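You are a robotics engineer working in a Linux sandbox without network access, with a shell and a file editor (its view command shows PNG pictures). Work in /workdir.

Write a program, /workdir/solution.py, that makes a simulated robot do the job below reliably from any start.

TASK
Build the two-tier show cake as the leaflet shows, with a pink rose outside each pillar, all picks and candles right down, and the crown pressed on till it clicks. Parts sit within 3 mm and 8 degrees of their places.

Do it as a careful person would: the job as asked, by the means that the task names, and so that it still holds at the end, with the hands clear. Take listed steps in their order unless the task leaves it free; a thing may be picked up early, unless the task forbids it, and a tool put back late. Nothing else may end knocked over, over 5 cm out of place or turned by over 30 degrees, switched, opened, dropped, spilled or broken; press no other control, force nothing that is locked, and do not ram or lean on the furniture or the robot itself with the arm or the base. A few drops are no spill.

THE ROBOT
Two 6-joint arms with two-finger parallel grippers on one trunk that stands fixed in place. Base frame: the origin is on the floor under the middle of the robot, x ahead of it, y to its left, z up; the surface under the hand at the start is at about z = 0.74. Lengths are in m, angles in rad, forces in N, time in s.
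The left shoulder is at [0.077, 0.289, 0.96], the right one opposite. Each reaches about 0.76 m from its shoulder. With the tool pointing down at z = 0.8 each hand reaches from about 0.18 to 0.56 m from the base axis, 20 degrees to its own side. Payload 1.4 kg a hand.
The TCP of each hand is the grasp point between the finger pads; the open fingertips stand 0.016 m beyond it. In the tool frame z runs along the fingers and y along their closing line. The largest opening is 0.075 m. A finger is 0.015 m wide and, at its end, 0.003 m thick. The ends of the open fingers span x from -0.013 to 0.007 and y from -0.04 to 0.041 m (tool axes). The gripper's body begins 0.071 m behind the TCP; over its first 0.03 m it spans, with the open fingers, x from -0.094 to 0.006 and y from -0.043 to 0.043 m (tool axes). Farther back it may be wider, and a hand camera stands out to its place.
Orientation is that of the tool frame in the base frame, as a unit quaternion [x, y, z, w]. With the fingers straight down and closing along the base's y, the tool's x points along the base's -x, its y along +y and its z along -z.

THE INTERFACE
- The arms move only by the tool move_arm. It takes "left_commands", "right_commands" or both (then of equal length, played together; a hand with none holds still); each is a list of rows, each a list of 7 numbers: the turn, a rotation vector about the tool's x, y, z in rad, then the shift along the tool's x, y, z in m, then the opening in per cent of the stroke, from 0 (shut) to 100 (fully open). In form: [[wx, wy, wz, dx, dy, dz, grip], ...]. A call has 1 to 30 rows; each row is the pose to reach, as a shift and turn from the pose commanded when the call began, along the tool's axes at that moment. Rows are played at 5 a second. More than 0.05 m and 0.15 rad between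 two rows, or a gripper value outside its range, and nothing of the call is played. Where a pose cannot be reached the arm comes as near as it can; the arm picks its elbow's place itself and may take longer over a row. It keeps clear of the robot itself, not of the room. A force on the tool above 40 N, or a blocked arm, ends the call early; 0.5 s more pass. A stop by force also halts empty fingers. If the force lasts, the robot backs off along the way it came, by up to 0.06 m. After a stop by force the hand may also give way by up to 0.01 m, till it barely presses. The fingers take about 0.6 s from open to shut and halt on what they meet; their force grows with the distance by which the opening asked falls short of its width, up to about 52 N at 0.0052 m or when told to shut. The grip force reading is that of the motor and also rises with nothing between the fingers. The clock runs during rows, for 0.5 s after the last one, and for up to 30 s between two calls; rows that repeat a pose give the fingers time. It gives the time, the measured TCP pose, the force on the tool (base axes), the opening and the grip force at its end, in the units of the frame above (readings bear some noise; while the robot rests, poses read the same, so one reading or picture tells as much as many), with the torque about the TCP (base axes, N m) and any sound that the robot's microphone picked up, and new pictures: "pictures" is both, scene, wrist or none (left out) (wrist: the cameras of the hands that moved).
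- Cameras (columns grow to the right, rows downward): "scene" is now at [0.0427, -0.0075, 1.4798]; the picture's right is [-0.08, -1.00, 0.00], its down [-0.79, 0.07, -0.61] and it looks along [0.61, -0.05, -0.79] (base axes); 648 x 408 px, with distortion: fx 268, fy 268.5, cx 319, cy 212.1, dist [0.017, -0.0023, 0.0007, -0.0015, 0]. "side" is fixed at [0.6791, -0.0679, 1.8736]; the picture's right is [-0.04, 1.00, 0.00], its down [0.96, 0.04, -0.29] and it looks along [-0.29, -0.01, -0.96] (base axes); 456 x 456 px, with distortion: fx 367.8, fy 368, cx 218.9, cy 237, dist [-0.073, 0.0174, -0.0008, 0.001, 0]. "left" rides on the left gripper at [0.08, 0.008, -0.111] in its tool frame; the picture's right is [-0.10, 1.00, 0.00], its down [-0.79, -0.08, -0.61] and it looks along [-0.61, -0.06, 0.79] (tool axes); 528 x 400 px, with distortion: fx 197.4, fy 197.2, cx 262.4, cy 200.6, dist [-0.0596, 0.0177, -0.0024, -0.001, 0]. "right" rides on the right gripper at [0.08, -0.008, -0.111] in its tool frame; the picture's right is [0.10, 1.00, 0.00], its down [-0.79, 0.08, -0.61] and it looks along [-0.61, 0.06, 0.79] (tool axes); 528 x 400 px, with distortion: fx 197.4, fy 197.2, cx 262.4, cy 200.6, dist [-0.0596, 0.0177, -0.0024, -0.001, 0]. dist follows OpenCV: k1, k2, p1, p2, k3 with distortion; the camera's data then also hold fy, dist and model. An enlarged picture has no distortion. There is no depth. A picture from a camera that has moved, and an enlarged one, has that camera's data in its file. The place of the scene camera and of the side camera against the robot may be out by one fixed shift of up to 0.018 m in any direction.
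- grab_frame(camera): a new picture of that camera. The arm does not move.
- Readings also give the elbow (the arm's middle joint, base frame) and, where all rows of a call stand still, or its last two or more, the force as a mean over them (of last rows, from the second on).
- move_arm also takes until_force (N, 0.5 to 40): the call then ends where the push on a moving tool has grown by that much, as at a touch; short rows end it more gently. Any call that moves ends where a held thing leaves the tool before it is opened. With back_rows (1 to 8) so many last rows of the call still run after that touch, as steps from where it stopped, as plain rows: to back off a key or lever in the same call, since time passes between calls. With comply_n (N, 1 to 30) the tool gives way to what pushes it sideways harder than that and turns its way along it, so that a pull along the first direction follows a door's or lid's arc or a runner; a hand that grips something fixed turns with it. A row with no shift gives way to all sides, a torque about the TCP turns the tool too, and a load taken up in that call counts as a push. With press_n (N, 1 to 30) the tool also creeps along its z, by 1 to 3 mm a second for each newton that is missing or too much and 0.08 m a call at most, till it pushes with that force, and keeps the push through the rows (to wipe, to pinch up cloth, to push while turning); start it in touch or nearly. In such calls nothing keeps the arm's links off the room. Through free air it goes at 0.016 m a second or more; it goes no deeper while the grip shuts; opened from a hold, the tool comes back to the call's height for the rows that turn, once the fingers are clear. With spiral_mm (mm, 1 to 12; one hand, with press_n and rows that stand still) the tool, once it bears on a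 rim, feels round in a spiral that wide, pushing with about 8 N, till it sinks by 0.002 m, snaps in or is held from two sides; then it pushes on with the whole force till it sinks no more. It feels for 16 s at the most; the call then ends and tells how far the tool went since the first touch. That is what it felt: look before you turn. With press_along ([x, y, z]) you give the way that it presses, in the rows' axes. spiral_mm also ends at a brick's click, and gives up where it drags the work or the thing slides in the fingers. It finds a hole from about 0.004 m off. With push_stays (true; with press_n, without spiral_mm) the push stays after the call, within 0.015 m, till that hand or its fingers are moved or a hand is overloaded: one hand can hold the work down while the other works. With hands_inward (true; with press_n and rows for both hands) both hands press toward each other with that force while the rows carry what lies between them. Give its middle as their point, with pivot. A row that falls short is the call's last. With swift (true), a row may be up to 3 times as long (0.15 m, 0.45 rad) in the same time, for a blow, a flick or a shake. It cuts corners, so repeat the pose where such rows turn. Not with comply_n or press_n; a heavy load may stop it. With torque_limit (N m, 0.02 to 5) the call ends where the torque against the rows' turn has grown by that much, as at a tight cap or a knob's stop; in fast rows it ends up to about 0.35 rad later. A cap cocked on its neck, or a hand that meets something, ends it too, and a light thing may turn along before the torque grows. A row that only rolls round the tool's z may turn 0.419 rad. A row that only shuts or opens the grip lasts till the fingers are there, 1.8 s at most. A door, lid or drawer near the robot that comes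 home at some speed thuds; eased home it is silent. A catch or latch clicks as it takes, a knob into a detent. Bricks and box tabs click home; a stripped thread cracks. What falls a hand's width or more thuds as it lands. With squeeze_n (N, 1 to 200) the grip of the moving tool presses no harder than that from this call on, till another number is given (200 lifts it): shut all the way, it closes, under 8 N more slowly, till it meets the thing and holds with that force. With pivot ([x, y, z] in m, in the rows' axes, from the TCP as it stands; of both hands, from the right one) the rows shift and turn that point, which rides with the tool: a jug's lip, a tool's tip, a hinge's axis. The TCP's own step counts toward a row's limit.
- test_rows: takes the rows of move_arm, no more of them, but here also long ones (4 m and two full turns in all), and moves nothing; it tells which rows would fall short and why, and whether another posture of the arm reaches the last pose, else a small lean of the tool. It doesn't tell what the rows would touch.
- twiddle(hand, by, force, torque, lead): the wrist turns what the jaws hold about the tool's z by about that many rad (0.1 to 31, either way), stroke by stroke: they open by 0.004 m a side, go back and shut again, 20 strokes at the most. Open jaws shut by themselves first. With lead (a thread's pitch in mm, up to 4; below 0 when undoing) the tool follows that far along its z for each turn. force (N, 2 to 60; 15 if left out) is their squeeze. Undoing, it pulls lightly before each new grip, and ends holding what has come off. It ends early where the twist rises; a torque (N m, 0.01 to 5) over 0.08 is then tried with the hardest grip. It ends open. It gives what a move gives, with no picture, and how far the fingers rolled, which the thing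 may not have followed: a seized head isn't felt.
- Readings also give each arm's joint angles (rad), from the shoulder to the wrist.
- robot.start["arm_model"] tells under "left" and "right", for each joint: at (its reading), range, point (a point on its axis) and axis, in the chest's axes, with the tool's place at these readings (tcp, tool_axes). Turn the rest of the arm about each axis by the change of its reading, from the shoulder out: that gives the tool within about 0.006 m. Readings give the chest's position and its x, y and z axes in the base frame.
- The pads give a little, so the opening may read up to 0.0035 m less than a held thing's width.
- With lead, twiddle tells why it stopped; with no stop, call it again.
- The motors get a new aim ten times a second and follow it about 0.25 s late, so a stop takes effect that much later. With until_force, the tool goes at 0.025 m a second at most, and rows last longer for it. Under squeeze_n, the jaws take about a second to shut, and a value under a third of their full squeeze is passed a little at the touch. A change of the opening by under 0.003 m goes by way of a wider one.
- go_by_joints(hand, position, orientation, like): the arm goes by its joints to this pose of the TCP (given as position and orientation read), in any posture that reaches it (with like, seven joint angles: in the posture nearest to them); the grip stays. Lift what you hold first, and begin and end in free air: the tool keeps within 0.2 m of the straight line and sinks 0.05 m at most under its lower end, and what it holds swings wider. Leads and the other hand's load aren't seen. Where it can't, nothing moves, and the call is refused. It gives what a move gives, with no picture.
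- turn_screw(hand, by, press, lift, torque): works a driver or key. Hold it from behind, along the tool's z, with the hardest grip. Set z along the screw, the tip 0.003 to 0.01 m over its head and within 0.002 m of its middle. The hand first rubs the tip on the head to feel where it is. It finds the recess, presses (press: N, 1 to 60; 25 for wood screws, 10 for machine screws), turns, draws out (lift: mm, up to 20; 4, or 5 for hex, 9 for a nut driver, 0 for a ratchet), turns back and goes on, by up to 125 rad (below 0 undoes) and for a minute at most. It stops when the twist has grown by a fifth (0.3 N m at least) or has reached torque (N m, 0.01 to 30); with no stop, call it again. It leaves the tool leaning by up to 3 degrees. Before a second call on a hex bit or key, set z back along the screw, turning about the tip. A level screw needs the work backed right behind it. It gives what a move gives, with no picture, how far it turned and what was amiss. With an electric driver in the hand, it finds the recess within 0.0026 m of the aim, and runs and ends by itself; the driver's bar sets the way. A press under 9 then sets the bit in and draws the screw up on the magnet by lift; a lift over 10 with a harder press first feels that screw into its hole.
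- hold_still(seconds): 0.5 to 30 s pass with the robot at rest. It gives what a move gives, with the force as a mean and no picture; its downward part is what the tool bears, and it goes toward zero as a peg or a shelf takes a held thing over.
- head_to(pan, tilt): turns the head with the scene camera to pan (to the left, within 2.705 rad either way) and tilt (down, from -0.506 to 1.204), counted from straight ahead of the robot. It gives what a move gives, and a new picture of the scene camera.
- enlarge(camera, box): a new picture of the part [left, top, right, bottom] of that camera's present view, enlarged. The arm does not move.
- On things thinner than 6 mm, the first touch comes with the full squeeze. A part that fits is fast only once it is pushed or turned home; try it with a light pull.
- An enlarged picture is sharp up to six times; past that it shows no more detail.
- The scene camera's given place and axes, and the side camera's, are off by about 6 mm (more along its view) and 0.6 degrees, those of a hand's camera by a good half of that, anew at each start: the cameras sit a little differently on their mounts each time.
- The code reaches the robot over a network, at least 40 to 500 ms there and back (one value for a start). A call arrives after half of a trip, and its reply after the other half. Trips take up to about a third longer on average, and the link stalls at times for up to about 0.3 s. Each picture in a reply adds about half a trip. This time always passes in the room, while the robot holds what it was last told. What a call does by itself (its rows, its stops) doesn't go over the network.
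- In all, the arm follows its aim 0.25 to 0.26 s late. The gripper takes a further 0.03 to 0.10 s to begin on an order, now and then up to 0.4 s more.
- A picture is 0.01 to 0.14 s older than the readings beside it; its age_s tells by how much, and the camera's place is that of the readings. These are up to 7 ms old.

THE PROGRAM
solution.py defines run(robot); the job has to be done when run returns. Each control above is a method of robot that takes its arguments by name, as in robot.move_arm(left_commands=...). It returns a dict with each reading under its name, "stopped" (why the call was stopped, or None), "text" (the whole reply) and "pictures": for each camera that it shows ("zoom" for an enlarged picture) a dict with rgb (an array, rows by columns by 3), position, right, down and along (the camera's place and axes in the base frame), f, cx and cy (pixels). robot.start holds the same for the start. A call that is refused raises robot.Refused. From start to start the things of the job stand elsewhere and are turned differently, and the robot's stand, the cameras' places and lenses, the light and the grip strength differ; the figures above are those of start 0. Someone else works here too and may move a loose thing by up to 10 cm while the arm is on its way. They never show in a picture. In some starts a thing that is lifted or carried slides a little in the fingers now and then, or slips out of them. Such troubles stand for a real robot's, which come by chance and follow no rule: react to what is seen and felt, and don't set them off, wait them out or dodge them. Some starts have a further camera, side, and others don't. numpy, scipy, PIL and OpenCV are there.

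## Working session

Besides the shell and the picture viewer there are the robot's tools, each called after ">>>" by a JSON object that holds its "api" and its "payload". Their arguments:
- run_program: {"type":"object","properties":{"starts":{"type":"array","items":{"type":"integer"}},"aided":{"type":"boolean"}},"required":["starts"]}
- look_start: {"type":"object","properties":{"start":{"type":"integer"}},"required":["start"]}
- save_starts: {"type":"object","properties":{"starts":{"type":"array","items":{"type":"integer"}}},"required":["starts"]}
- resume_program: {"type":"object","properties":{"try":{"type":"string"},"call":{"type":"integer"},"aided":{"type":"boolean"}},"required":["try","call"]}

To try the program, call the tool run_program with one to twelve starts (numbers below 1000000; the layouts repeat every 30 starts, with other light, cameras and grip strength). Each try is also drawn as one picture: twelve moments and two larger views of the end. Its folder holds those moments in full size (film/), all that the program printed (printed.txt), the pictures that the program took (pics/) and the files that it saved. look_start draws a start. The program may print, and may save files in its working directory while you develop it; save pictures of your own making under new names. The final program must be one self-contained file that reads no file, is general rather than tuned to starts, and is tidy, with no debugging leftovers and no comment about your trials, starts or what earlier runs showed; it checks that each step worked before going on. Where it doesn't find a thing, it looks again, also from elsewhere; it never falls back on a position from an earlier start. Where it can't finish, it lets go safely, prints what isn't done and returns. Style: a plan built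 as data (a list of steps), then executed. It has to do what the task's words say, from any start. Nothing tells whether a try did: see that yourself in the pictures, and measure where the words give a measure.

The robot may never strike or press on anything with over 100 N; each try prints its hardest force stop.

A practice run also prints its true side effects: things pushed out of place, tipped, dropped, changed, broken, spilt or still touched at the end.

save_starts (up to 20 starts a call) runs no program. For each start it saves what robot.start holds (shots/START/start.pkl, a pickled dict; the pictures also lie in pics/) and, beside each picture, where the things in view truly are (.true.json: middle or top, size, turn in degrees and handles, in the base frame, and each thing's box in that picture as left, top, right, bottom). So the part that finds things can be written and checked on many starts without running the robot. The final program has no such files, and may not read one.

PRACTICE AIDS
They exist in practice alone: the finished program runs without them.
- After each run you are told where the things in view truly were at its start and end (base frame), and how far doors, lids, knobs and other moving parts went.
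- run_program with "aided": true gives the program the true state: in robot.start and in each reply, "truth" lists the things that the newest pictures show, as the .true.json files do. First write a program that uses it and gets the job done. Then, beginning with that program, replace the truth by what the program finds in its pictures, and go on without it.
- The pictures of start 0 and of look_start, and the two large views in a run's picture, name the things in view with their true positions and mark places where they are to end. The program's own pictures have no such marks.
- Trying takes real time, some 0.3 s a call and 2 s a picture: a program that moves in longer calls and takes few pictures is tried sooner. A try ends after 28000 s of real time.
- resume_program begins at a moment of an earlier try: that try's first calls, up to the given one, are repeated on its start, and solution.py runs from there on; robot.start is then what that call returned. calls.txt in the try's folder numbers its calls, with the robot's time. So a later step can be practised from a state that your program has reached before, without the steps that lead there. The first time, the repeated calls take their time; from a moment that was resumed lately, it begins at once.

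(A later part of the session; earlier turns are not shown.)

```bash
cd /workdir; ls; ls src tmp runs | head -120; wc -l src/*.py; cat mk.sh res.sh
```

```text
dev
final.py
mk.sh
pics
res.sh
runs
shots
solution.py
src
start0
tmp
runs:
003_start0
004_start0
005_start0
005_start7
006_start0
007_start0
008_start0
009_start0
010_start0
011_start0
011_start13
012_start0
012_start13
013_start0
014_start0
015_start0
016_start0
016_start13
017_start0
017_start1
017_start13
018_start13
019_start0
019_start1
019_start13
020_start13
021_start0
021_start1
021_start13
022_start2
022_start3
022_start4
022_start5
022_start6
022_start8

src:
a_base.py
b_parts.py
c_arm.py
d_job.py
z_hook.py

tmp:
a.png
b.png
c.py
fit.py
fit2.py
fitter.py
g.sh
geo.py
j.pkl
j.py
j2.py
j3.py
j4.py
k.py
kin.py
mont.py
p1.py
p2.py
p3.py
p4.py
p5.py
p6.py
p7.py
pnp.py
prof.py
rect.py
rect2.py
scenes0.png
scenes1.png
scenes2.png
show.py
sides.png
skip.py
state.py
t1.py
t2.py
tab.py
tt.py
v.py
  236 src/a_base.py
  314 src/b_parts.py
  221 src/c_arm.py
  552 src/d_job.py
   79 src/z_hook.py
 1402 total
#!/bin/bash
cd /workdir; cat src/a_base.py src/b_parts.py src/c_arm.py src/d_job.py > final.py; cat final.py src/z_hook.py $1 > solution.py; python3 -c "import ast;ast.parse(open('solution.py').read())"
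#!/bin/bash
# res.sh RUN [N] [extra]: list checkpoints, or build a solution that resumes at checkpoint N
cd /workdir; python3 - "$@" <<'PY'
import sys,pickle,glob,base64,os
L=pickle.load(open(sorted(glob.glob('runs/%s*/log.pkl'%sys.argv[1]))[0],'rb')); S=[e for e in L if e['tag']=='state']
if len(sys.argv)<3: print([(e['step'],e['n']) for e in S])
else:
    e=[e for e in S if e['n']==int(sys.argv[2])][-1]
    open('tmp/state.py','w').write('_STATE=(%d,%d,%r)\n'%(e['step'],e['n'],base64.b64encode(e['state']))+(open(sys.argv[3]).read() if len(sys.argv)>3 else ''))
    os.system('./mk.sh tmp/state.py')
PY
```

```bash
cd /workdir; cat src/a_base.py src/b_parts.py
```

```text
"""Builds the two-tier show cake: pillars, roses, upper tier, candles and crown.

Each arm is first calibrated on the holes of the lower tier. Every part is then
found with the hand's camera, measured again in the fingers over its place,
lowered and checked where it sits. Lengths are in metres, profiles in millimetres.
"""
from dataclasses import dataclass, field, replace
from itertools import islice

import cv2
import numpy as np
from scipy.optimize import least_squares
from scipy.spatial.transform import Rotation

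UP = np.array([0.0, 0.0, 1.0])
TABLE = 0.74
RACK_FLOOR = TABLE + 0.008


class Trouble(Exception):
    """A step did not work."""


# ---------------------------------------------------------------- geometry

def spin(vector):
    return cv2.Rodrigues(np.asarray(vector, float).reshape(3, 1))[0]


def unspin(matrix):
    return Rotation.from_matrix(matrix).as_rotvec()


def unit(vector):
    return np.asarray(vector, float) / np.linalg.norm(vector)


def flat(vector):
    return np.asarray(vector) * [1, 1, 0]


def apart(a, b):
    """Distance as seen from above."""
    return np.linalg.norm(flat(np.asarray(a) - b), axis=-1)


def heading(vector):
    return np.arctan2(vector[1], vector[0])


def wrap(angle, period=2 * np.pi):
    return (angle + period / 2) % period - period / 2


def ring(radius, count):
    angles = np.arange(count) * 2 * np.pi / count
    return radius * np.c_[np.cos(angles), np.sin(angles), 0 * angles]


def facing(yaw, lean):
    """Tool axes with the fingers down, then leaning by lean toward yaw."""
    return spin(UP * yaw) @ spin([0, np.pi - lean, 0])


def swing(start, end):
    """The shortest turn from one direction to another."""
    axis = np.cross(start, end)
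    return spin(axis / (np.linalg.norm(axis) + 1e-12) * np.arctan2(np.linalg.norm(axis), start @ end))


@dataclass(frozen=True)
class Pose:
    p: np.ndarray
    R: np.ndarray = field(default_factory=lambda: np.eye(3))

    def __matmul__(self, other):
        if isinstance(other, Pose):
            return Pose(self.p + self.R @ other.p, self.R @ other.R)
        return self.p + np.asarray(other) @ self.R.T

    def __add__(self, shift):
        return Pose(self.p + shift, self.R)

    def inverse(self):
        return Pose(-self.p @ self.R, self.R.T)

    def turned(self, turn, about):
        return Pose(about + turn @ (self.p - about), turn @ self.R)

    @property
    def axis(self):
        return self.R[:, 2]

    @property
    def tilt(self):
        return np.arccos(np.clip(self.R[2, 2], -1, 1))

    @property
    def yaw(self):
        return heading(self.R[:, 0])


def level(place, z, yaw):
    return Pose(flat(place) + UP * z, spin(UP * yaw))


class Chain:
    """An arm's six joints as the motors read them."""

    JOINTS = [0, 1, 3, 4, 5, 6]

    def __init__(self, start, hand):
        model, chest = start["arm_model"][hand], np.array(start["chest position"])
        self.rest, self.limits, points, axes = (
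            np.array(model[key], float)[self.JOINTS] for key in ("at", "range", "point", "axis"))
        self.points = points + chest
        self.axes = axes / np.linalg.norm(axes, axis=1)[:, None]
        self.tool = Pose(model["tcp"] + chest, Rotation.from_matrix(np.array(model["tool_axes"]).T).as_matrix())

    def walk(self, q):
        turn, shift, axes, points = np.eye(3), np.zeros(3), [], []
        for axis, point, angle in zip(self.axes, self.points, q - self.rest):
            axes.append(turn @ axis)
            points.append(turn @ point + shift)
            step = spin(axis * angle)
            shift, turn = shift + turn @ (point - step @ point), turn @ step
        return Pose(shift, turn) @ self.tool, np.array(axes), np.array(points)

    def pose(self, q):
        return self.walk(q)[0]

    def solve(self, goal, q, margin=0.02):
        """Joint angles near q that reach the goal, or None."""
        scale = np.array([1, 1, 1, 0.2, 0.2, 0.2])
        for _ in range(40):
            here, axes, points = self.walk(q)
            error = scale * np.r_[goal.p - here.p, unspin(goal.R @ here.R.T)]
            if np.linalg.norm(error) < 1e-5:
                return q
            J = scale[:, None] * np.vstack([np.cross(axes, here.p - points).T, axes.T])
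            step = np.linalg.solve(J.T @ J + 1e-5 * np.eye(6), J.T @ error)
            step *= min(1, 0.4 / np.abs(step).max())
            q = np.clip(q + step, self.limits[:, 0] + margin, self.limits[:, 1] - margin)
        return None

    def load(self, q):
        """Rough torque of the arm's own weight on each joint."""
        tool, axes, at = self.walk(q)
        mass = np.array([0, 1.0, 0.9, 0.4, 0.4, 0.8])
        middle = np.array([at[0], (at[1] + at[2]) / 2, (at[2] + at[3]) / 2, at[4], at[5], tool @ [-0.044, 0, -0.09]])
        return np.array([axes[j] @ np.cross(mass[j:] @ (middle[j:] - at[j]), -9.81 * UP) for j in range(6)])


# ---------------------------------------------------------------- pictures

HUES = {"pink": (318, 358, 0.3), "red": (335, 365, 0.6), "yellow": (41, 64, 0.5), "gold": (25, 60, 0.5),
        "blue": (182, 215, 0.35), "wood": (12, 38, 0.25)}


@dataclass(frozen=True)
class View:
    """A picture free of distortion, the camera's pose and the colour that white has in it."""
    rgb: np.ndarray
    f: float
    centre: np.ndarray
    camera: Pose
    white: np.ndarray

    @staticmethod
    def of(picture, white=np.ones(3)):
        axes = Rotation.from_matrix(np.array([picture[key] for key in ("right", "down", "along")]).T).as_matrix()
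        return View(picture["rgb"], picture["f"], np.array([picture["cx"], picture["cy"]]),
                    Pose(np.array(picture["position"], float), axes), white)

    def project(self, points):
        local = (np.asarray(points) - self.camera.p) @ self.camera.R
        return local[..., :2] / np.maximum(local[..., 2:], 1e-3) * self.f + self.centre

    def on_level(self, pixels, z):
        plane = (np.asarray(pixels, float) - self.centre) / self.f
        rays = np.concatenate([plane, np.ones(plane.shape[:-1] + (1,))], -1) @ self.camera.R.T
        return self.camera.p + rays * (z - self.camera.p[2]) / np.minimum(rays[..., 2:], -1e-3)

    def scale(self, point):
        """Pixels to the metre at a point."""
        return self.f / max((point - self.camera.p) @ self.camera.axis, 0.02)

    def shows(self, points, border=0):
        pixels = self.project(points)
        return ((pixels >= border) & (pixels < np.array(self.rgb.shape[1::-1]) - border)).all(-1)

    def sample(self, image, points):
        pixels = self.project(points).reshape(1, -1, 2).astype(np.float32)
        return cv2.remap(image, pixels, None, cv2.INTER_LINEAR)[0]

    def box(self, points, pad):
        pixels, size = self.project(points).reshape(-1, 2), np.array(self.rgb.shape[1::-1])
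        low = np.clip(pixels.min(0) - pad, 0, size - 40)
        return [int(edge) for edge in (*low, *np.clip(pixels.max(0) + pad, low + 40, size))]

    def discs(self, pose, centres, radii):
        """Middles and areas, in the picture, of discs in the xy plane of a pose."""
        corners = self.project(pose @ (centres[:, None] + radii[:, None, None] * ring(1, 12)))
        after = np.roll(corners, -1, 1)
        cross = corners[..., 0] * after[..., 1] - corners[..., 1] * after[..., 0]
        area = cross.sum(1) + 1e-9
        return ((corners + after) * cross[..., None]).sum(1) / (3 * area[:, None]), np.abs(area) / 1.91

    def colour(self, name):
        """Mask of the pixels of a colour."""
        balanced = cv2.GaussianBlur(self.rgb.astype(np.float32), (0, 0), 1.0) / self.white.astype(np.float32)
        hue, saturation, value = cv2.split(cv2.cvtColor(balanced + 2, cv2.COLOR_RGB2HSV))
        if name == "white":
            return ((saturation < 0.25) & (value > 55)).astype(np.uint8)
        low, high, least = HUES[name]
        return (((hue - low) % 360 < high - low) & (saturation > least) & (value > 14)).astype(np.uint8)

    def dark_spots(self):
        """Column, row and area of each dark ellipse on a light ground."""
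        grey = cv2.GaussianBlur(self.rgb.astype(np.float32).mean(2), (0, 0), 0.6)
        ground = cv2.morphologyEx(cv2.GaussianBlur(grey, (0, 0), 1), cv2.MORPH_CLOSE, np.ones((61, 61), np.uint8))
        spots = []
        for pixels in blobs((grey < 0.68 * ground) & (ground > 50), least=8):
            ellipse = 4 * np.pi * np.sqrt(np.linalg.det(np.cov(pixels.T) + np.eye(2) / 12))
            if abs(len(pixels) / ellipse - 1) < 0.03 + 1 / len(pixels):
                spots.append([*pixels.mean(0), len(pixels)])
        return np.array(spots).reshape(-1, 3)


def blobs(mask, least):
    """The pixels of each patch of a mask that has at least so many."""
    count, labels, stats, _ = cv2.connectedComponentsWithStats(mask.astype(np.uint8))
    for label in range(1, count):
        x, y, width, height, area = stats[label]
        if area >= least:
            yield np.argwhere(labels[y:y + height, x:x + width] == label)[:, ::-1] + [x, y]


# ---------------------------------------------------------------- the parts

@dataclass(frozen=True)
class Part:
    """A turned part. Its origin is its foot; heights count from there."""
    name: str
    profile: tuple          # (height, radius) in mm
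    head: tuple = ()        # the rough profile of a top that is told by its colour alone
    colour: str = "white"
    pick: float = 0.0       # length that goes into a hole
    hold: float = 0.0       # height at which the fingers take it
    width: float = 0.0      # its width there
    smooth: float = 1.0     # height up to which the profile is exact
    squeeze: float = 20.0
    stored: float = RACK_FLOOR
    jags: tuple = ()        # (height, radius) of the valleys and the tips of a ring of six points

    @property
    def length(self):
        return max(height for height, _ in self.profile + self.head + self.jags) / 1000

    @property
    def radius(self):
        return max(radius for _, radius in self.profile + self.head + self.jags) / 1000

    def hull(self, low=0.0):
        """Points round what there is of it above a height."""
        return np.vstack([ring(radius / 1000, 12) + UP * max(height / 1000, low)
                          for height, radius in self.profile + self.head + self.jags])


PILLAR = Part("pillar", ((0, 0), (0, 0.8), (10, 5.3), (28, 5.3), (28, 11), (32, 11), (34, 8.5), (60, 8), (63, 11),
                         (74, 11), (74, 0)), pick=0.028, hold=0.066, width=0.022)
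PINK = Part("pink rose", ((0, 0), (0, 0.8), (9, 4), (28, 4), (28, 10), (30, 14), (31, 14), (31, 0)),
            ((31, 0), (31, 10.5), (36, 13.5), (42, 16.5), (44, 16), (48, 12), (51, 5), (51, 0)),
            "pink", pick=0.028, hold=0.044, width=0.03, smooth=0.0275)
YELLOW = replace(PINK, name="yellow rose", colour="yellow")
CANDLE = Part("candle", ((0, 0), (0, 0.9), (6.6, 3), (17.6, 3), (17.6, 5), (20.5, 5.2), (20.5, 8), (24.3, 8), (24.3, 5.6),
                         (58, 5.6), (61, 1.7), (61, 0)), colour="blue", pick=0.018, hold=0.048, width=0.011)
CROWN = Part("crown", ((0.7, 0), (0.7, 13.9), (1.2, 14.8), (2.2, 15.1), (3.1, 14.7), (3.5, 13.5), (8.3, 13.5), (12.4, 14.1),
                       (16.6, 14.8), (21.6, 11.8), (23.4, 10), (23.8, 0)), colour="red", hold=0.017, width=0.028,
             squeeze=200, stored=RACK_FLOOR + 0.018, jags=((16.6, 15.5), (29, 17.6)))
POST = Part("post", ((0, 0), (0, 7.7), (49.7, 7.85), (50, 7.5), (50, 4.3), (56.6, 4.3), (58, 3.3), (58, 0)),
            colour="gold", hold=0.03, width=0.016, squeeze=200, stored=RACK_FLOOR + 0.054)
PLATE = Part("plate", ((0, 0), (0, 66), (3, 66), (3, 57), (40, 57), (46, 54), (46, 0)))
STUD = 0.008                                        # length of the post's top that goes into the crown
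PEGS = ring(0.042, 6) @ spin(UP * np.pi / 6).T      # between the candle holes; every second one is there
PEG = 0.008                                         # length of a peg under the plate


class Tier:
    """A tier's pose (the middle of its top), its holes and the parts that stand in them."""

    def __init__(self, name, holes, radii, period, radius, level):
        self.name, self.holes, self.radii, self.period = name, holes, np.array(radii), period
        self.radius, self.level = radius, level
        self.pose = None
        self.parts = {}

    @property
    def empty(self):
        return [hole for hole in range(len(self.holes)) if hole not in self.parts]

    def seat(self, hole, part):
        """Where the foot of a part is when it is right down in a hole."""
        return self.pose @ (self.holes[hole] - UP * part.pick)

    def around(self):
        return np.vstack([self.pose @ ring(self.radius, 12), self.pose.p + UP * 0.05])


# ---------------------------------------------------------------- finding things

def outline(profile, eye, jags=()):
    """Points and steps along the outline of a turned shape, in its own frame, as seen from eye."""
    height, radius = np.array(profile, float).T / 1000
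    run = np.r_[0, np.cumsum(np.hypot(np.diff(height), np.diff(radius)))]
    at = np.unique(np.r_[run, np.arange(0, run[-1], 0.001)].round(5))
    mesh = np.interp(at, run, radius)[:, None, None] * ring(1, 48) + np.interp(at, run, height)[:, None, None] * UP
    beside = np.roll(mesh, -1, 1)
    front = (np.cross(beside[1:] - mesh[:-1], mesh[1:] - beside[:-1]) * (eye - mesh[:-1])).sum(2) > 0
    level, upright = front[1:] != front[:-1], front != np.roll(front, 1, 1)
    start = np.vstack([mesh[1:-1][level], mesh[:-1][upright]])
    end = np.vstack([beside[1:-1][level], mesh[1:][upright]])
    if jags:
        corners = np.array([(place * jag[1] + UP * jag[0]) / 1000 for place, jag in zip(ring(1, 12), jags * 6)])
        zigzag = np.linspace(corners, np.roll(corners, -1, 0), 13)
        start, end = np.vstack([start, *zigzag[:-1]]), np.vstack([end, *zigzag[1:]])
    middle = (start + end) / 2
    sight = middle + np.linspace(0.002, 0.03, 15)[:, None, None] * unit(eye)
    seen = (apart(sight, 0) > np.interp(sight[..., 2], height, radius, left=0, right=0) - 0.0003).all(0)
    return middle[seen], (end - start)[seen]


def edge_field(image, blur):
    """Direction and clearness of the edges in an image, with faint ones raised to the level of strong ones."""
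    image = cv2.GaussianBlur(image, (0, 0), blur)
    gx, gy = (np.atleast_3d(cv2.Sobel(image, -1, *way, scale=0.31 * np.hypot(blur, 1))) for way in ((1, 0), (0, 1)))
    xx, yy, xy = (gx * gx).mean(2), (gy * gy).mean(2), (gx * gy).mean(2)
    peak = cv2.dilate(xx + yy, np.ones((2 * int(2 * blur) + 3,) * 2, np.uint8))
    return np.dstack([xx - yy, 2 * xy, xx + yy]) / (peak + 0.04 ** 2)[..., None]


class Outline:
    """The outline that a part at a pose has in a view, and how well edges of the picture bear it out."""

    def __init__(self, view, part, pose, low):
        eye = pose.inverse() @ view.camera.p
        points, steps = outline(part.profile, eye, part.jags)
        keep = (points[:, 2] > low) & (points[:, 2] < part.smooth)
        points, steps = points[keep], steps[keep]
        if part.head:
            points, steps = map(np.vstack, zip((points, steps), outline(part.head, eye)))
        self.points, self.ragged = points, np.arange(len(points)) >= keep.sum()
        along = view.project(pose @ (points + steps)) - view.project(pose @ points)
        length = np.linalg.norm(along, axis=1) + 1e-9
        self.across = along[:, ::-1] * [1, -1] / length[:, None]
        self.share = length * np.where(self.ragged, 0.3, 1)
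        self.share /= self.share.sum()

    def match(self, fields, pixels):
        """For each row of pixels, one for each point: from 0 (no edge along the outline) to 1."""
        edges = np.zeros(pixels.shape[:2] + (3,), np.float32)
        for image, chosen in zip(fields, (~self.ragged, self.ragged)):
            if chosen.any():
                edges[:, chosen] = cv2.remap(image, pixels[:, chosen].astype(np.float32), None, cv2.INTER_LINEAR)
        angle = 2 * np.arctan2(self.across[:, 1], self.across[:, 0])
        return np.maximum(2 * (edges[..., 0] * np.cos(angle) + edges[..., 1] * np.sin(angle)) - edges[..., 2], 0)


class Fit:
    """Finds the pose near a guess at which a part's outline lies on edges, and the share of it that does.

    spread is how far the guess may be out: shifts along its three axes, then tilts about
    the first two through the place where the part is held. The part is hidden below low.
    """

    PRIOR = np.array([1, 1, 1, 1, 1, 0.1])

    def __init__(self, view, part, guess, spread, low=-1.0):
        self.view, self.part, self.guess, self.low = view, part, guess, low
        self.spread = np.r_[spread, np.radians(5 if part.jags else 0)]
        self.pivot, self.scale = UP * part.hold, view.scale(guess.p)
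        coarse, fine = self.fields(max(0.0006, self.spread[:3].max() / 7)), self.fields(0.00012)
        starts = [x for yaw in (range(-5, 6, 2) if part.jags else [0]) for x in self.search(coarse, yaw)]
        results = [self.snap(fine, self.snap(fine, x, 0.0012)[0], 0.0006) for x in starts]
        x, _ = max(results, key=lambda result: result[1] - 0.004 * result[0][:5] @ result[0][:5])
        x, self.share = self.snap(fine, x, 0.0005)
        self.pose = self.placed(np.r_[x[:5], 0]); self.full = self.placed(x)

    def fields(self, blur):
        light = np.log(self.view.rgb.astype(np.float32) + 12)
        paint = cv2.morphologyEx(self.view.colour(self.part.colour), cv2.MORPH_CLOSE, np.ones((5, 5), np.uint8))
        return (edge_field(light, max(1.0, blur * self.scale)),
                edge_field(paint.astype(np.float32), max(1.0, max(blur, 0.0008) * self.scale)))

    def placed(self, x):
        turn = Rotation.from_euler("XYZ", x[3:] * self.spread[3:]).as_matrix()
        return self.guess @ Pose(x[:3] * self.spread[:3] + self.pivot - turn @ self.pivot, turn)

    def pixels(self, xs, points):
        turns = Rotation.from_euler("XYZ", xs[:, 3:] * self.spread[3:]).as_matrix()
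        moved = (points - self.pivot) @ turns.transpose(0, 2, 1) + self.pivot + xs[:, None, :3] * self.spread[:3]
        return self.view.project(self.guess @ moved)

    def search(self, fields, yaw):
        """A few distinct starting points, by trying many at random."""
        random, middle = np.random.default_rng(0), np.r_[np.zeros(5), yaw]
        line = Outline(self.view, self.part, self.placed(middle), self.low)
        xs = middle + random.normal(0, [1.3] * 5 + [0.6], (4000, 6))
        for step in (0.3, 0.15, 0.08, 0.04):
            score = line.match(fields, self.pixels(xs, line.points)) @ line.share - 0.003 * (xs[:, :5] ** 2).sum(1)
            order = np.argsort(-score)[:400]
            marks, starts = self.pixels(xs[order], line.points[::10]) / self.scale, [0]
            for k in range(1, len(order)):
                if len(starts) < 4 and np.abs(marks[starts] - marks[k]).max((1, 2)).min() > 0.0015:
                    starts.append(k)
            best = xs[order[starts]]
            xs = np.vstack([best, np.repeat(best, 150, 0) + random.normal(0, step, (150 * len(best), 6))])
        return best

    def snap(self, fields, x, reach):
        """Draws the outline to the nearest edges within reach."""
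        line = Outline(self.view, self.part, self.placed(x), self.low)
        start, way = self.pixels(x[None], line.points)[0], np.linspace(-1, 1, 31)[:, None]
        steps = way * np.where(line.ragged, 0.0025, reach) * self.scale
        match = line.match(fields, start + steps[..., None] * line.across)
        peak = (match * (1 - 0.3 * way ** 2)).argmax(0).clip(1, 29)
        before, top, after = (match[peak + k, np.arange(len(peak))] for k in (-1, 0, 1))
        found = (peak - 15 + np.clip((after - before) / (4 * top - 2 * before - 2 * after + 1e-6), -1, 1)) * steps[16]
        noise = np.where(line.ragged, 0.0006 * self.scale, max(0.00013 * self.scale, 0.5))

        def misses(y):
            return (((self.pixels(y[None], line.points)[0] - start) * line.across).sum(1) - found) / noise

        def cost(y):
            return np.r_[np.sqrt(20 * line.share * top) * np.arctan(misses(y) / 2) * 2, y * self.PRIOR]

        x = least_squares(cost, x, method="lm", ftol=1e-4).x
        return x, line.share @ (np.minimum(top * 2, 1) * np.exp(-(misses(x) / 2.5) ** 2))


def fit_holes(view, tier, guess, spread):
    """The pose near guess that puts a tier's empty holes on dark spots, and the holes that it does.

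    spread is how far the guess may be out: three shifts, then three turns about its middle.
    """
    spots, holes, spread = view.dark_spots(), np.array(tier.empty), np.array(spread, float)
    x, seen = np.zeros(6), []

    def placed(y):
        return Pose(guess.p + y[:3] * spread[:3], spin(y[3:] * spread[3:]) @ guess.R)

    for reach in (0.012, 0.007, 0.004, 0.002) if len(spots) and len(holes) else ():
        middles, areas = view.discs(placed(x), tier.holes[holes], tier.radii[holes])
        gaps = np.linalg.norm(middles[:, None] - spots[:, :2], axis=2)
        gaps[np.abs(np.log(areas[:, None] / spots[:, 2])) > 0.7] = np.inf
        paired = gaps.min(1) < reach * view.scale(guess.p)
        seen, targets = holes[paired], spots[gaps.argmin(1)[paired], :2]
        if not len(seen):
            break
        x = least_squares(lambda y: np.r_[(view.discs(placed(y), tier.holes[seen], tier.radii[seen])[0]
                                           - targets).ravel() / 0.2, y], x, method="lm").x
    return placed(x), [int(hole) for hole in seen]


def spot_parts(view, part, foot):
    """Rough places of all that looks like this part standing with its foot at a height."""
    mask, shape = view.colour(part.colour), part.hull(part.pick)
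    if part.colour == "white":
        racks = np.zeros_like(mask)
        for pixels in blobs(view.colour("wood"), least=mask.size / 100):
            cv2.fillConvexPoly(racks, cv2.convexHull(pixels.astype(np.int32)), 1)
        mask &= cv2.erode(racks, np.ones((5, 5), np.uint8))
    mask = cv2.morphologyEx(cv2.morphologyEx(mask, cv2.MORPH_CLOSE, np.ones((3, 3), np.uint8)),
                            cv2.MORPH_OPEN, np.ones((3, 3), np.uint8))
    places = []
    for pixels in blobs(mask, least=25):
        place = view.on_level(pixels.mean(0), foot + part.hold) - UP * part.hold
        share = len(pixels) / cv2.contourArea(cv2.convexHull(view.project(place + shape).astype(np.float32)))
        if part.colour == "white":
            ground = view.on_level(pixels, foot + part.pick)
            nearest = ground[apart(ground, view.camera.p).argmin()]
            place = nearest + part.radius * unit(flat(nearest - view.camera.p)) - UP * part.pick
        if 0.25 < share < 1.3 and view.shows(place + shape).all():
            places.append(place)
    return places


def match_pattern(view, tier):
    """Poses of a level tier that explain most dark spots and coloured parts, anywhere in the view."""
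    spots = view.dark_spots()
    marks = view.on_level(spots[:, :2], tier.level)
    _, areas = view.discs(Pose(np.zeros(3)), marks, np.full(len(marks), tier.radii.mean()))
    found = [(mark, None) for mark in marks[np.abs(np.log(spots[:, 2] / areas)) < 0.9]]
    for part in set(tier.parts.values()) - {PILLAR}:
        found += [(place, part) for place in spot_parts(view, part, tier.level - part.pick)]
    if len(found) < 3:
        return []
    seen, model = np.array([place[:2] for place, _ in found]) @ [1, 1j], tier.holes[:, :2] @ [1, 1j]
    alike = np.array([[tier.parts.get(hole) == part for _, part in found] for hole in range(len(model))])
    hole, mark = np.nonzero(alike)
    one, other = np.triu_indices(len(hole), 1)
    span = model[hole[one]] - model[hole[other]]
    turn = (seen[mark[one]] - seen[mark[other]]) / (span + 1e-9)
    usable = (np.abs(span) > 0.035) & (np.abs(np.abs(turn) - 1) < 0.15)
    turn = turn[usable]
    centre = seen[mark[one[usable]]] - turn * model[hole[one[usable]]]
    gaps = np.where(alike, np.abs((centre[:, None] + turn[:, None] * model)[..., None] - seen), 1).min(2)
    score = np.exp(-(gaps / 0.006) ** 2).sum(1)
    poses = []
    for k in np.argsort(-score):
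        if score[k] < max(2.7, 0.4 * len(model), score.max() - 0.8):
            break
        yaw = np.angle(turn[k])
        if all(abs(wrap(yaw - pose.yaw)) > 0.2 for pose in poses):
            poses.append(Pose(np.array([centre[k].real, centre[k].imag, tier.level]), spin(UP * yaw)))
    return poses


def evidence(view, tier, pose, seen):
    """The share of a tier's holes and coloured parts, of those in view, that show where a pose has them."""
    masks = {part: view.colour(part.colour) for part in set(tier.parts.values()) - {PILLAR}}
    marks = [hole in seen for hole in tier.empty if view.shows(pose @ tier.holes[hole], 6)]
    for hole, part in tier.parts.items():
        head = pose @ (tier.holes[hole] + UP * (part.hold - part.pick))
        if part in masks and view.shows(head, 6):
            marks.append(view.sample(masks[part], head + ring(0.003, 8)).mean() > 0.5)
    return sum(marks) / max(len(marks), 4)


def locate_tier(view, tier):
    """The pose of a tier that stands anywhere in a view, or None."""
    best, most = None, 0.0
    for pose in match_pattern(view, tier):
        pose, seen = fit_holes(view, tier, pose, [0.01, 0.01, 0.001, 0.01, 0.01, 0.1])
        pose, score = level(pose.p, tier.level, pose.yaw), evidence(view, tier, pose, seen)
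        if score < 0.65:
            continue
        for hole in (hole for hole, part in tier.parts.items() if part is PILLAR):
            guess = Pose(pose @ (tier.holes[hole] - UP * PILLAR.pick))
            score += Fit(view, PILLAR, guess, [0.002, 0.002, 0.001, 0.005, 0.005], PILLAR.pick).share
        score += 0.02 * (1 + np.cos(pose.yaw - tier.pose.yaw)) if tier.pose else 0
        if score > most:
            best, most = pose, score
    return best


def whiteness(view, tier, pose=None):
    """The colour that a tier's white top has in a view."""
    colour = np.median(view.sample(view.rgb, (pose or tier.pose) @ ring(tier.radius * 0.55, 40)), 0) + 1.0
    return colour / colour.mean()
```

```bash
cd /workdir; cat src/c_arm.py src/z_hook.py
```

```text
# ---------------------------------------------------------------- the arms

STROKE = 0.075
GRIP = np.array([0.0, 0.0, 0.006])          # where a part's axis crosses the pads, in the tool's frame
FINGERTIP = np.array([0.005, 0.0012, 0.016])
STIFFNESS = np.array([80, 80, 80, 10, 10, 10])      # of the joints' motors, N m per rad
FINGER = ((0.016, -0.009, 0.002), (0.0, -0.012, 0.004), (-0.015, -0.022, 0.007), (-0.029, -0.036, 0.013),
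          (-0.045, -0.055, 0.02), (-0.06, -0.075, 0.027))   # z, the back edge's x, thickness


class Stopped(Trouble):
    """A move was cut short."""


class Arm:
    """One arm, moved and read in true poses: its joints' offsets and sag are found by calibration."""

    def __init__(self, robot, hand):
        self.robot, self.hand, self.side = robot, hand, 1 if hand == "left" else -1
        self.chain = Chain(robot.start, hand)
        self.base = self.chain.points[0]
        self.flaws = np.zeros(13)       # six joint offsets, four joints' give, the camera's turn
        self.heard = ""
        self.read(robot.start)
        self.aim, self.opening = self.q, self.width
        self.lens = View.of(robot.start["pictures"][hand])
        self.mount = self.chain.pose(self.q).inverse() @ self.lens.camera
        self.lens_shift = np.zeros(3)

    def read(self, reply):
        """The joint angles are refined by the tool's pose, which is read more finely."""
        angles, position, orientation, self.width = (
            reply[self.hand + key] for key in ("_joint angles", "_position", "_orientation", "_gripper_width"))
        coarse = np.array(angles)[Chain.JOINTS]
        fine = self.chain.solve(Pose(np.array(position), Rotation.from_quat(orientation).as_matrix()), coarse, -0.05)
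        self.q = coarse if fine is None else fine

    def bend(self, q, flaws):
        return flaws[:6] + np.r_[0, flaws[6:10], 0] * self.chain.load(q)

    def true(self, q, flaws=None):
        return self.chain.pose(q + self.bend(q, self.flaws if flaws is None else flaws))

    def eye(self, flaws=None):
        """The camera's pose in the tool's frame."""
        flaws = self.flaws if flaws is None else flaws
        return Pose(self.mount.p + self.lens_shift, spin(flaws[10:]) @ self.mount.R)

    @property
    def tool(self):
        return self.true(self.q)

    @property
    def goal(self):
        return self.true(self.aim)

    def azimuth(self, point):
        return heading(point - self.base)

    def outward(self, point):
        return unit(flat(point - self.base))

    def joints(self, pose, near=None):
        q = self.chain.solve(pose, self.aim if near is None else near)
        if q is None:
            raise Trouble("a place is out of reach")
        return q - self.bend(q - self.bend(q, self.flaws), self.flaws)

    def reaches(self, pose, spare=0.006):
        return self.chain.solve(pose + spare * self.outward(pose.p), self.aim, margin=0.08) is not None

    def allows(self, *poses):
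        """Whether the robot itself finds these poses in reach and clear of its body."""
        text = self.robot.test_rows(**{self.hand + "_commands": self.rows([self.joints(pose) for pose in poses])})["text"]
        return "fall short" not in text

    def above(self, pose, height):
        """The pose raised to a height, and drawn in as far as that needs."""
        raised = pose + UP * max(0, height - pose.p[2])
        for inward in np.arange(0, 0.15, 0.004):
            if self.reaches(raised + -inward * self.outward(pose.p)):
                return raised + -inward * self.outward(pose.p)
        raise Trouble("a place is out of reach")

    def shape(self, opening):
        """Points on the fingers and the camera, in the tool's frame."""
        fingers = [[x, side * (opening / 2 + out), z] for z, back, thick in FINGER for side in (-1, 1)
                   for x in np.linspace(back, 0.006, 4) for out in (0, thick)]
        cube = [[x, y, z] for x in (-0.014, 0, 0.014) for y in (-0.014, 0, 0.014) for z in (-0.026, -0.013, 0)]
        return np.vstack([fingers, self.eye() @ cube])

    def rows(self, path):
        start, grip = self.chain.pose(self.aim).inverse(), float(np.clip(100 * self.opening / STROKE, 0, 100))
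        poses = [start @ self.chain.pose(q) for q in path]
        return [[*map(float, unspin(pose.R)), *map(float, pose.p), grip] for pose in poses]

    def play(self, path, **options):
        for first in range(0, len(path), 30):
            part = path[first:first + 30]
            reply = self.robot.move_arm(**{self.hand + "_commands": self.rows(part)}, **options)
            self.read(reply)
            self.aim, self.heard = part[-1], self.heard + reply["text"]
            if reply["stopped"] or "out of reach" in reply["text"]:
                self.aim = self.q
                raise Stopped(reply["stopped"] or "a place is out of reach")

    def line(self, start, pose, step):
        """Joint angles along the straight way from start to a true pose."""
        end = self.joints(pose, start)
        first, last, path = self.chain.pose(start), self.chain.pose(end), [start]
        turn = unspin(last.R @ first.R.T)
        count = int(max(np.linalg.norm(last.p - first.p) / step, np.linalg.norm(turn) / 0.1)) + 1
        for share in np.arange(1, count) / count:
            q = self.chain.solve(Pose(first.p + share * (last.p - first.p), spin(share * turn) @ first.R), path[-1])
            path.append(start + share * (end - start) if q is None else q)
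        return path[1:] + [end]

    def sweep(self, start, pose):
        """Joint angles along the way on which all joints turn evenly."""
        end = self.joints(pose, start)
        first, last = self.chain.pose(start), self.chain.pose(end)
        count = int(max(np.linalg.norm(last.p - first.p) / 0.028, np.abs(end - start).max() / 0.09,
                        np.linalg.norm(unspin(last.R @ first.R.T)) / 0.09)) + 1
        return [start + (end - start) * share for share in np.arange(1, count + 1) / count]

    def go(self, *poses, step=0.02, **options):
        """Goes straight through the poses and comes to rest."""
        path = [self.aim]
        for pose in poses:
            path += self.line(path[-1], pose, step)
        self.play(path[1:] + path[-1:], **options)

    def travel(self, pose, height):
        """Goes to a pose by way of a height."""
        path = self.line(self.aim, self.above(self.goal, height), 0.025)
        path += self.sweep(path[-1], self.above(pose, height))
        path += self.line(path[-1], pose, 0.012)
        self.play(path + path[-1:] * 2)

    def steer(self, pose, hop=False, step=0.008):
        """Brings the tool to a pose nearby, allowing for how far it trails its command.

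        The hop makes it arrive from above, so that the joints' friction is as it was.
        """
        tool, goal = self.tool, self.goal
        target = Pose(goal.p + pose.p - tool.p, pose.R @ tool.R.T @ goal.R)
        self.go(*[self.above(target, target.p[2] + 0.018)] * (2 if hop else 0), target, step=step)

    def levers(self, point):
        """How a point of the tool moves with each joint."""
        tool, axes, at = self.chain.walk(self.q)
        return np.cross(axes, tool @ point - at)

    def ease(self, end, step):
        """Turns the joints evenly to nearby angles."""
        count = int(np.linalg.norm(self.chain.pose(end).p - self.chain.pose(self.aim).p) / step) + 1
        self.play([self.aim + (end - self.aim) * share for share in np.arange(1, count + 1) / count] + [end])

    def nudge(self, point, shift):
        """Shifts a point of the tool by a few millimetres with shoulder and wrist alone, which do that most finely."""
        end = self.aim.copy()
        end[[1, 3, 4]] += np.linalg.solve(self.levers(point)[[1, 3, 4]].T, shift)
        self.ease(end, 0.003)

    def press(self, point, force):
        """Pushes straight down with a point of the tool, by commanding each joint as far ahead as that takes."""
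        self.ease(self.q + self.levers(point) @ (-force * UP) / STIFFNESS, 0.012)

    def set_fingers(self, opening, **options):
        self.opening = opening
        self.play([self.aim] * 4, **options)

    def look(self, points=None, pad=8, box=None):
        """An enlarged picture of these points."""
        box = box or replace(self.lens, camera=self.tool @ self.eye()).box(points, pad)
        view = View.of(self.robot.enlarge(camera=self.hand, box=box)["pictures"]["zoom"], self.lens.white)
        return replace(view, camera=self.tool @ self.eye())

    def find_fingertips(self):
        """Finds where the camera sits against the open fingers, seen over something white."""
        tips = np.array([FINGERTIP * [1, side, 1] + [0, side * self.width / 2, 0] for side in (-1, 1)])
        view = self.look(self.tool @ tips, pad=22)
        grey = cv2.GaussianBlur(view.rgb.astype(np.float32).mean(2), (0, 0), 0.7)
        scale, found = view.scale(self.tool @ tips[0]), []
        for pixels in blobs(grey < np.percentile(grey, [2, 60]).mean(), least=1000):
            top = pixels[:, 1].min()
            if top > 0 and pixels[:, 1].max() == len(grey) - 1:
                found.append([pixels[pixels[:, 1] < top + 0.0012 * scale, 0].mean(), top - 0.5])
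        if len(found) != 2:
            return False
        fit = least_squares(lambda shift: (replace(view, camera=self.eye() + shift).project(tips) - sorted(found)).ravel(),
                            np.zeros(3))
        if np.linalg.norm(fit.x) > 0.015 or np.abs(fit.fun).max() > 0.001 * scale:
            return False
        self.lens_shift = self.lens_shift + fit.x
        return True

    def calibrate(self, sightings, guess):
        """Fits the flaws to sightings (joint angles, a level tier's pose in the camera's frame) of one tier.

        Returns the tier's pose and each sighting's misfit, in units of what is to be expected.
        """
        spread = np.r_[[0.02] * 6, [0.001] * 4, [0.005] * 3, 0.012, 0.012, 0.1, [0.002] * len(sightings)]
        usual = np.r_[[0] * 6, [0.0012] * 3, [0] * (len(spread) - 9)]

        def tier(x):
            return Pose(guess.p + [x[13], x[14], 0], spin(UP * x[15]) @ guess.R)

        def misfit(y):
            x, errors = usual + y * spread, []
            for (q, seen), play in zip(sightings, x[16:]):
                pose = self.true(q + np.eye(6)[0] * play, x[:13]) @ self.eye(x[:13]) @ seen
                errors += [(pose.p - tier(x).p) / 0.0004, unspin(pose.R @ tier(x).R.T) / 0.0015]
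            return np.r_[np.ravel(errors), y]

        fit = least_squares(misfit, np.zeros(len(spread)), method="lm", ftol=1e-4)
        x = usual + fit.x * spread
        self.flaws = x[:13]
        return tier(x), np.sqrt((fit.fun[:6 * len(sightings)].reshape(-1, 6) ** 2).mean(1))


# ======== development hook (not part of the final program)
import pickle as _pk, traceback as _tb, sys as _sys, time as _time, base64 as _b64, zlib as _z
np.set_printoptions(precision=4, suppress=True, linewidth=200)
_LOG = []; _STATE = None; _STEP = [0]; _SKIP = ()
class _Robot:
    def __init__(s, r): s.r = r; s.start = r.start; s.Refused = r.Refused; s.now = 0; s.n = 0; s.truth = None; s.last = r.start
    def __getattr__(s, k):
        f = getattr(s.r, k)
        def g(**kw):
            r = f(**kw); s.n += 1; s.now = r.get('time', s.now) or s.now; s.truth = r.get('truth', s.truth)
            extra = [l for l in r['text'].split('\n') if not l.startswith(('left_', 'right_', 'chest', 'head', 'time', 'left joints', 'right joints'))]
            if k in ('move_arm', 'hold_still', 'go_by_joints'):
                s.last = r
                _LOG.append(dict(tag='move', n=s.n, kw=kw, r={a: b for a, b in r.items() if a != 'pictures'}))
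                if extra or r['stopped']: print('   !!', s.n, s.now, r['stopped'], extra)
            if k == 'test_rows' and 'fall short' in r['text']: print('   test', r['text'][:110].replace('\n', ' '))
            if k == 'enlarge' and kw['camera'] == 'scene':
                _LOG.append(dict(tag='scene', n=s.n, view=_pack(View.of(r['pictures']['zoom'])), truth=r.get('truth')))
            return r
        return g
def _pack(v): return dict(png=cv2.imencode('.jpg', v.rgb, [cv2.IMWRITE_JPEG_QUALITY, 95, cv2.IMWRITE_JPEG_SAMPLING_FACTOR, cv2.IMWRITE_JPEG_SAMPLING_FACTOR_444])[1], f=v.f, c=v.centre, p=v.camera.p, R=v.camera.R, white=v.white)
_look = Arm.look
def _look2(s, *a, **k):
    v = _look(s, *a, **k); f = _sys._getframe(1)
    while f.f_code.co_name in ('measure', 'in_hand'): f = f.f_back
    _LOG.append(dict(tag=f.f_code.co_name, n=s.robot.n, hand=s.hand, view=_pack(v), tool=(s.tool.p, s.tool.R), q=s.q, aim=s.aim, width=s.width, truth=s.robot.truth, fits=[]))
    return v
Arm.look = _look2
_fit = Fit.__init__
def _fit2(s, view, part, guess, spread, low=-1.0):
    _fit(s, view, part, guess, spread, low)
    for e in _LOG[::-1]:
        if 'view' in e and np.array_equal(e['view']['c'], view.centre):
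            e.setdefault('fits', []).append(dict(part=part.name, guess=(guess.p, guess.R), spread=spread, low=low, pose=(s.full.p, s.full.R), share=s.share)); e['view']['white'] = view.white; break
Fit.__init__ = _fit2
def _flat(o):
    if isinstance(o, Part): return ('@part', o.name)
    if isinstance(o, _Robot): return ('@robot',)
    if isinstance(o, View): o = replace(o, rgb=np.zeros(o.rgb.shape, np.uint8))
    if isinstance(o, (Job, Arm, Tier, Chain, Pose, View)): return ('@obj', type(o).__name__, {k: _flat(v) for k, v in vars(o).items() if k != 'heard'})
    if isinstance(o, dict): return ('@dict', [(_flat(k), _flat(v)) for k, v in o.items()])
    if isinstance(o, list): return [_flat(v) for v in o]
    return o
def _unflat(o, r):
    if isinstance(o, list): return [_unflat(v, r) for v in o]
    if not (isinstance(o, tuple) and o and isinstance(o[0], str)): return o
    if o[0] == '@part': return {p.name: p for p in globals().values() if isinstance(p, Part)}[o[1]]
    if o[0] == '@robot': return r
    if o[0] == '@dict': return {_unflat(k, r): _unflat(v, r) for k, v in o[1]}
    x = object.__new__(globals()[o[1]]); x.__dict__.update({k: _unflat(v, r) for k, v in o[2].items()})
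    if o[1] == 'Arm': x.heard = ''
    return x
def log(tag, **k): _LOG.append(dict(tag=tag, **k))
def checkpoint(job):
    _LOG.append(dict(tag='state', n=job.robot.n, step=_STEP[0], state=_z.compress(_pk.dumps(_flat(job)))))
_run = run
def run(robot):
    global PLAN, Job
    r = _Robot(robot); t0 = _time.process_time()
    def wrapped(k, f):
        def g(job, *a):
            _STEP[0] = k; checkpoint(job); print('==', PLAN0[k][0], r.n, r.now); return f(job, *a)
        return g
    PLAN0 = list(PLAN); first = 0
    if _STATE:
        first, r.n, blob = _STATE
        job = _unflat(_pk.loads(_z.decompress(_b64.b64decode(blob))), r)
        Job.__init__ = lambda s, robot: s.__dict__.update(job.__dict__)
    PLAN = [(n, wrapped(k, f), a) for k, (n, f, a) in enumerate(PLAN0) if k >= first and n not in _SKIP]
    try: _run(r)
    except Exception as e:
        print('CRASH', r.n, r.now, repr(e), [(f.name, f.lineno) for f in _tb.extract_tb(e.__traceback__)[2:]])
        try: r.grab_frame(camera='left'); r.grab_frame(camera='right'); r.grab_frame(camera='scene')
        except Exception: pass
    finally:
        _pk.dump(_LOG, open('log.pkl', 'wb')); print('cpu', round(_time.process_time() - t0))
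```

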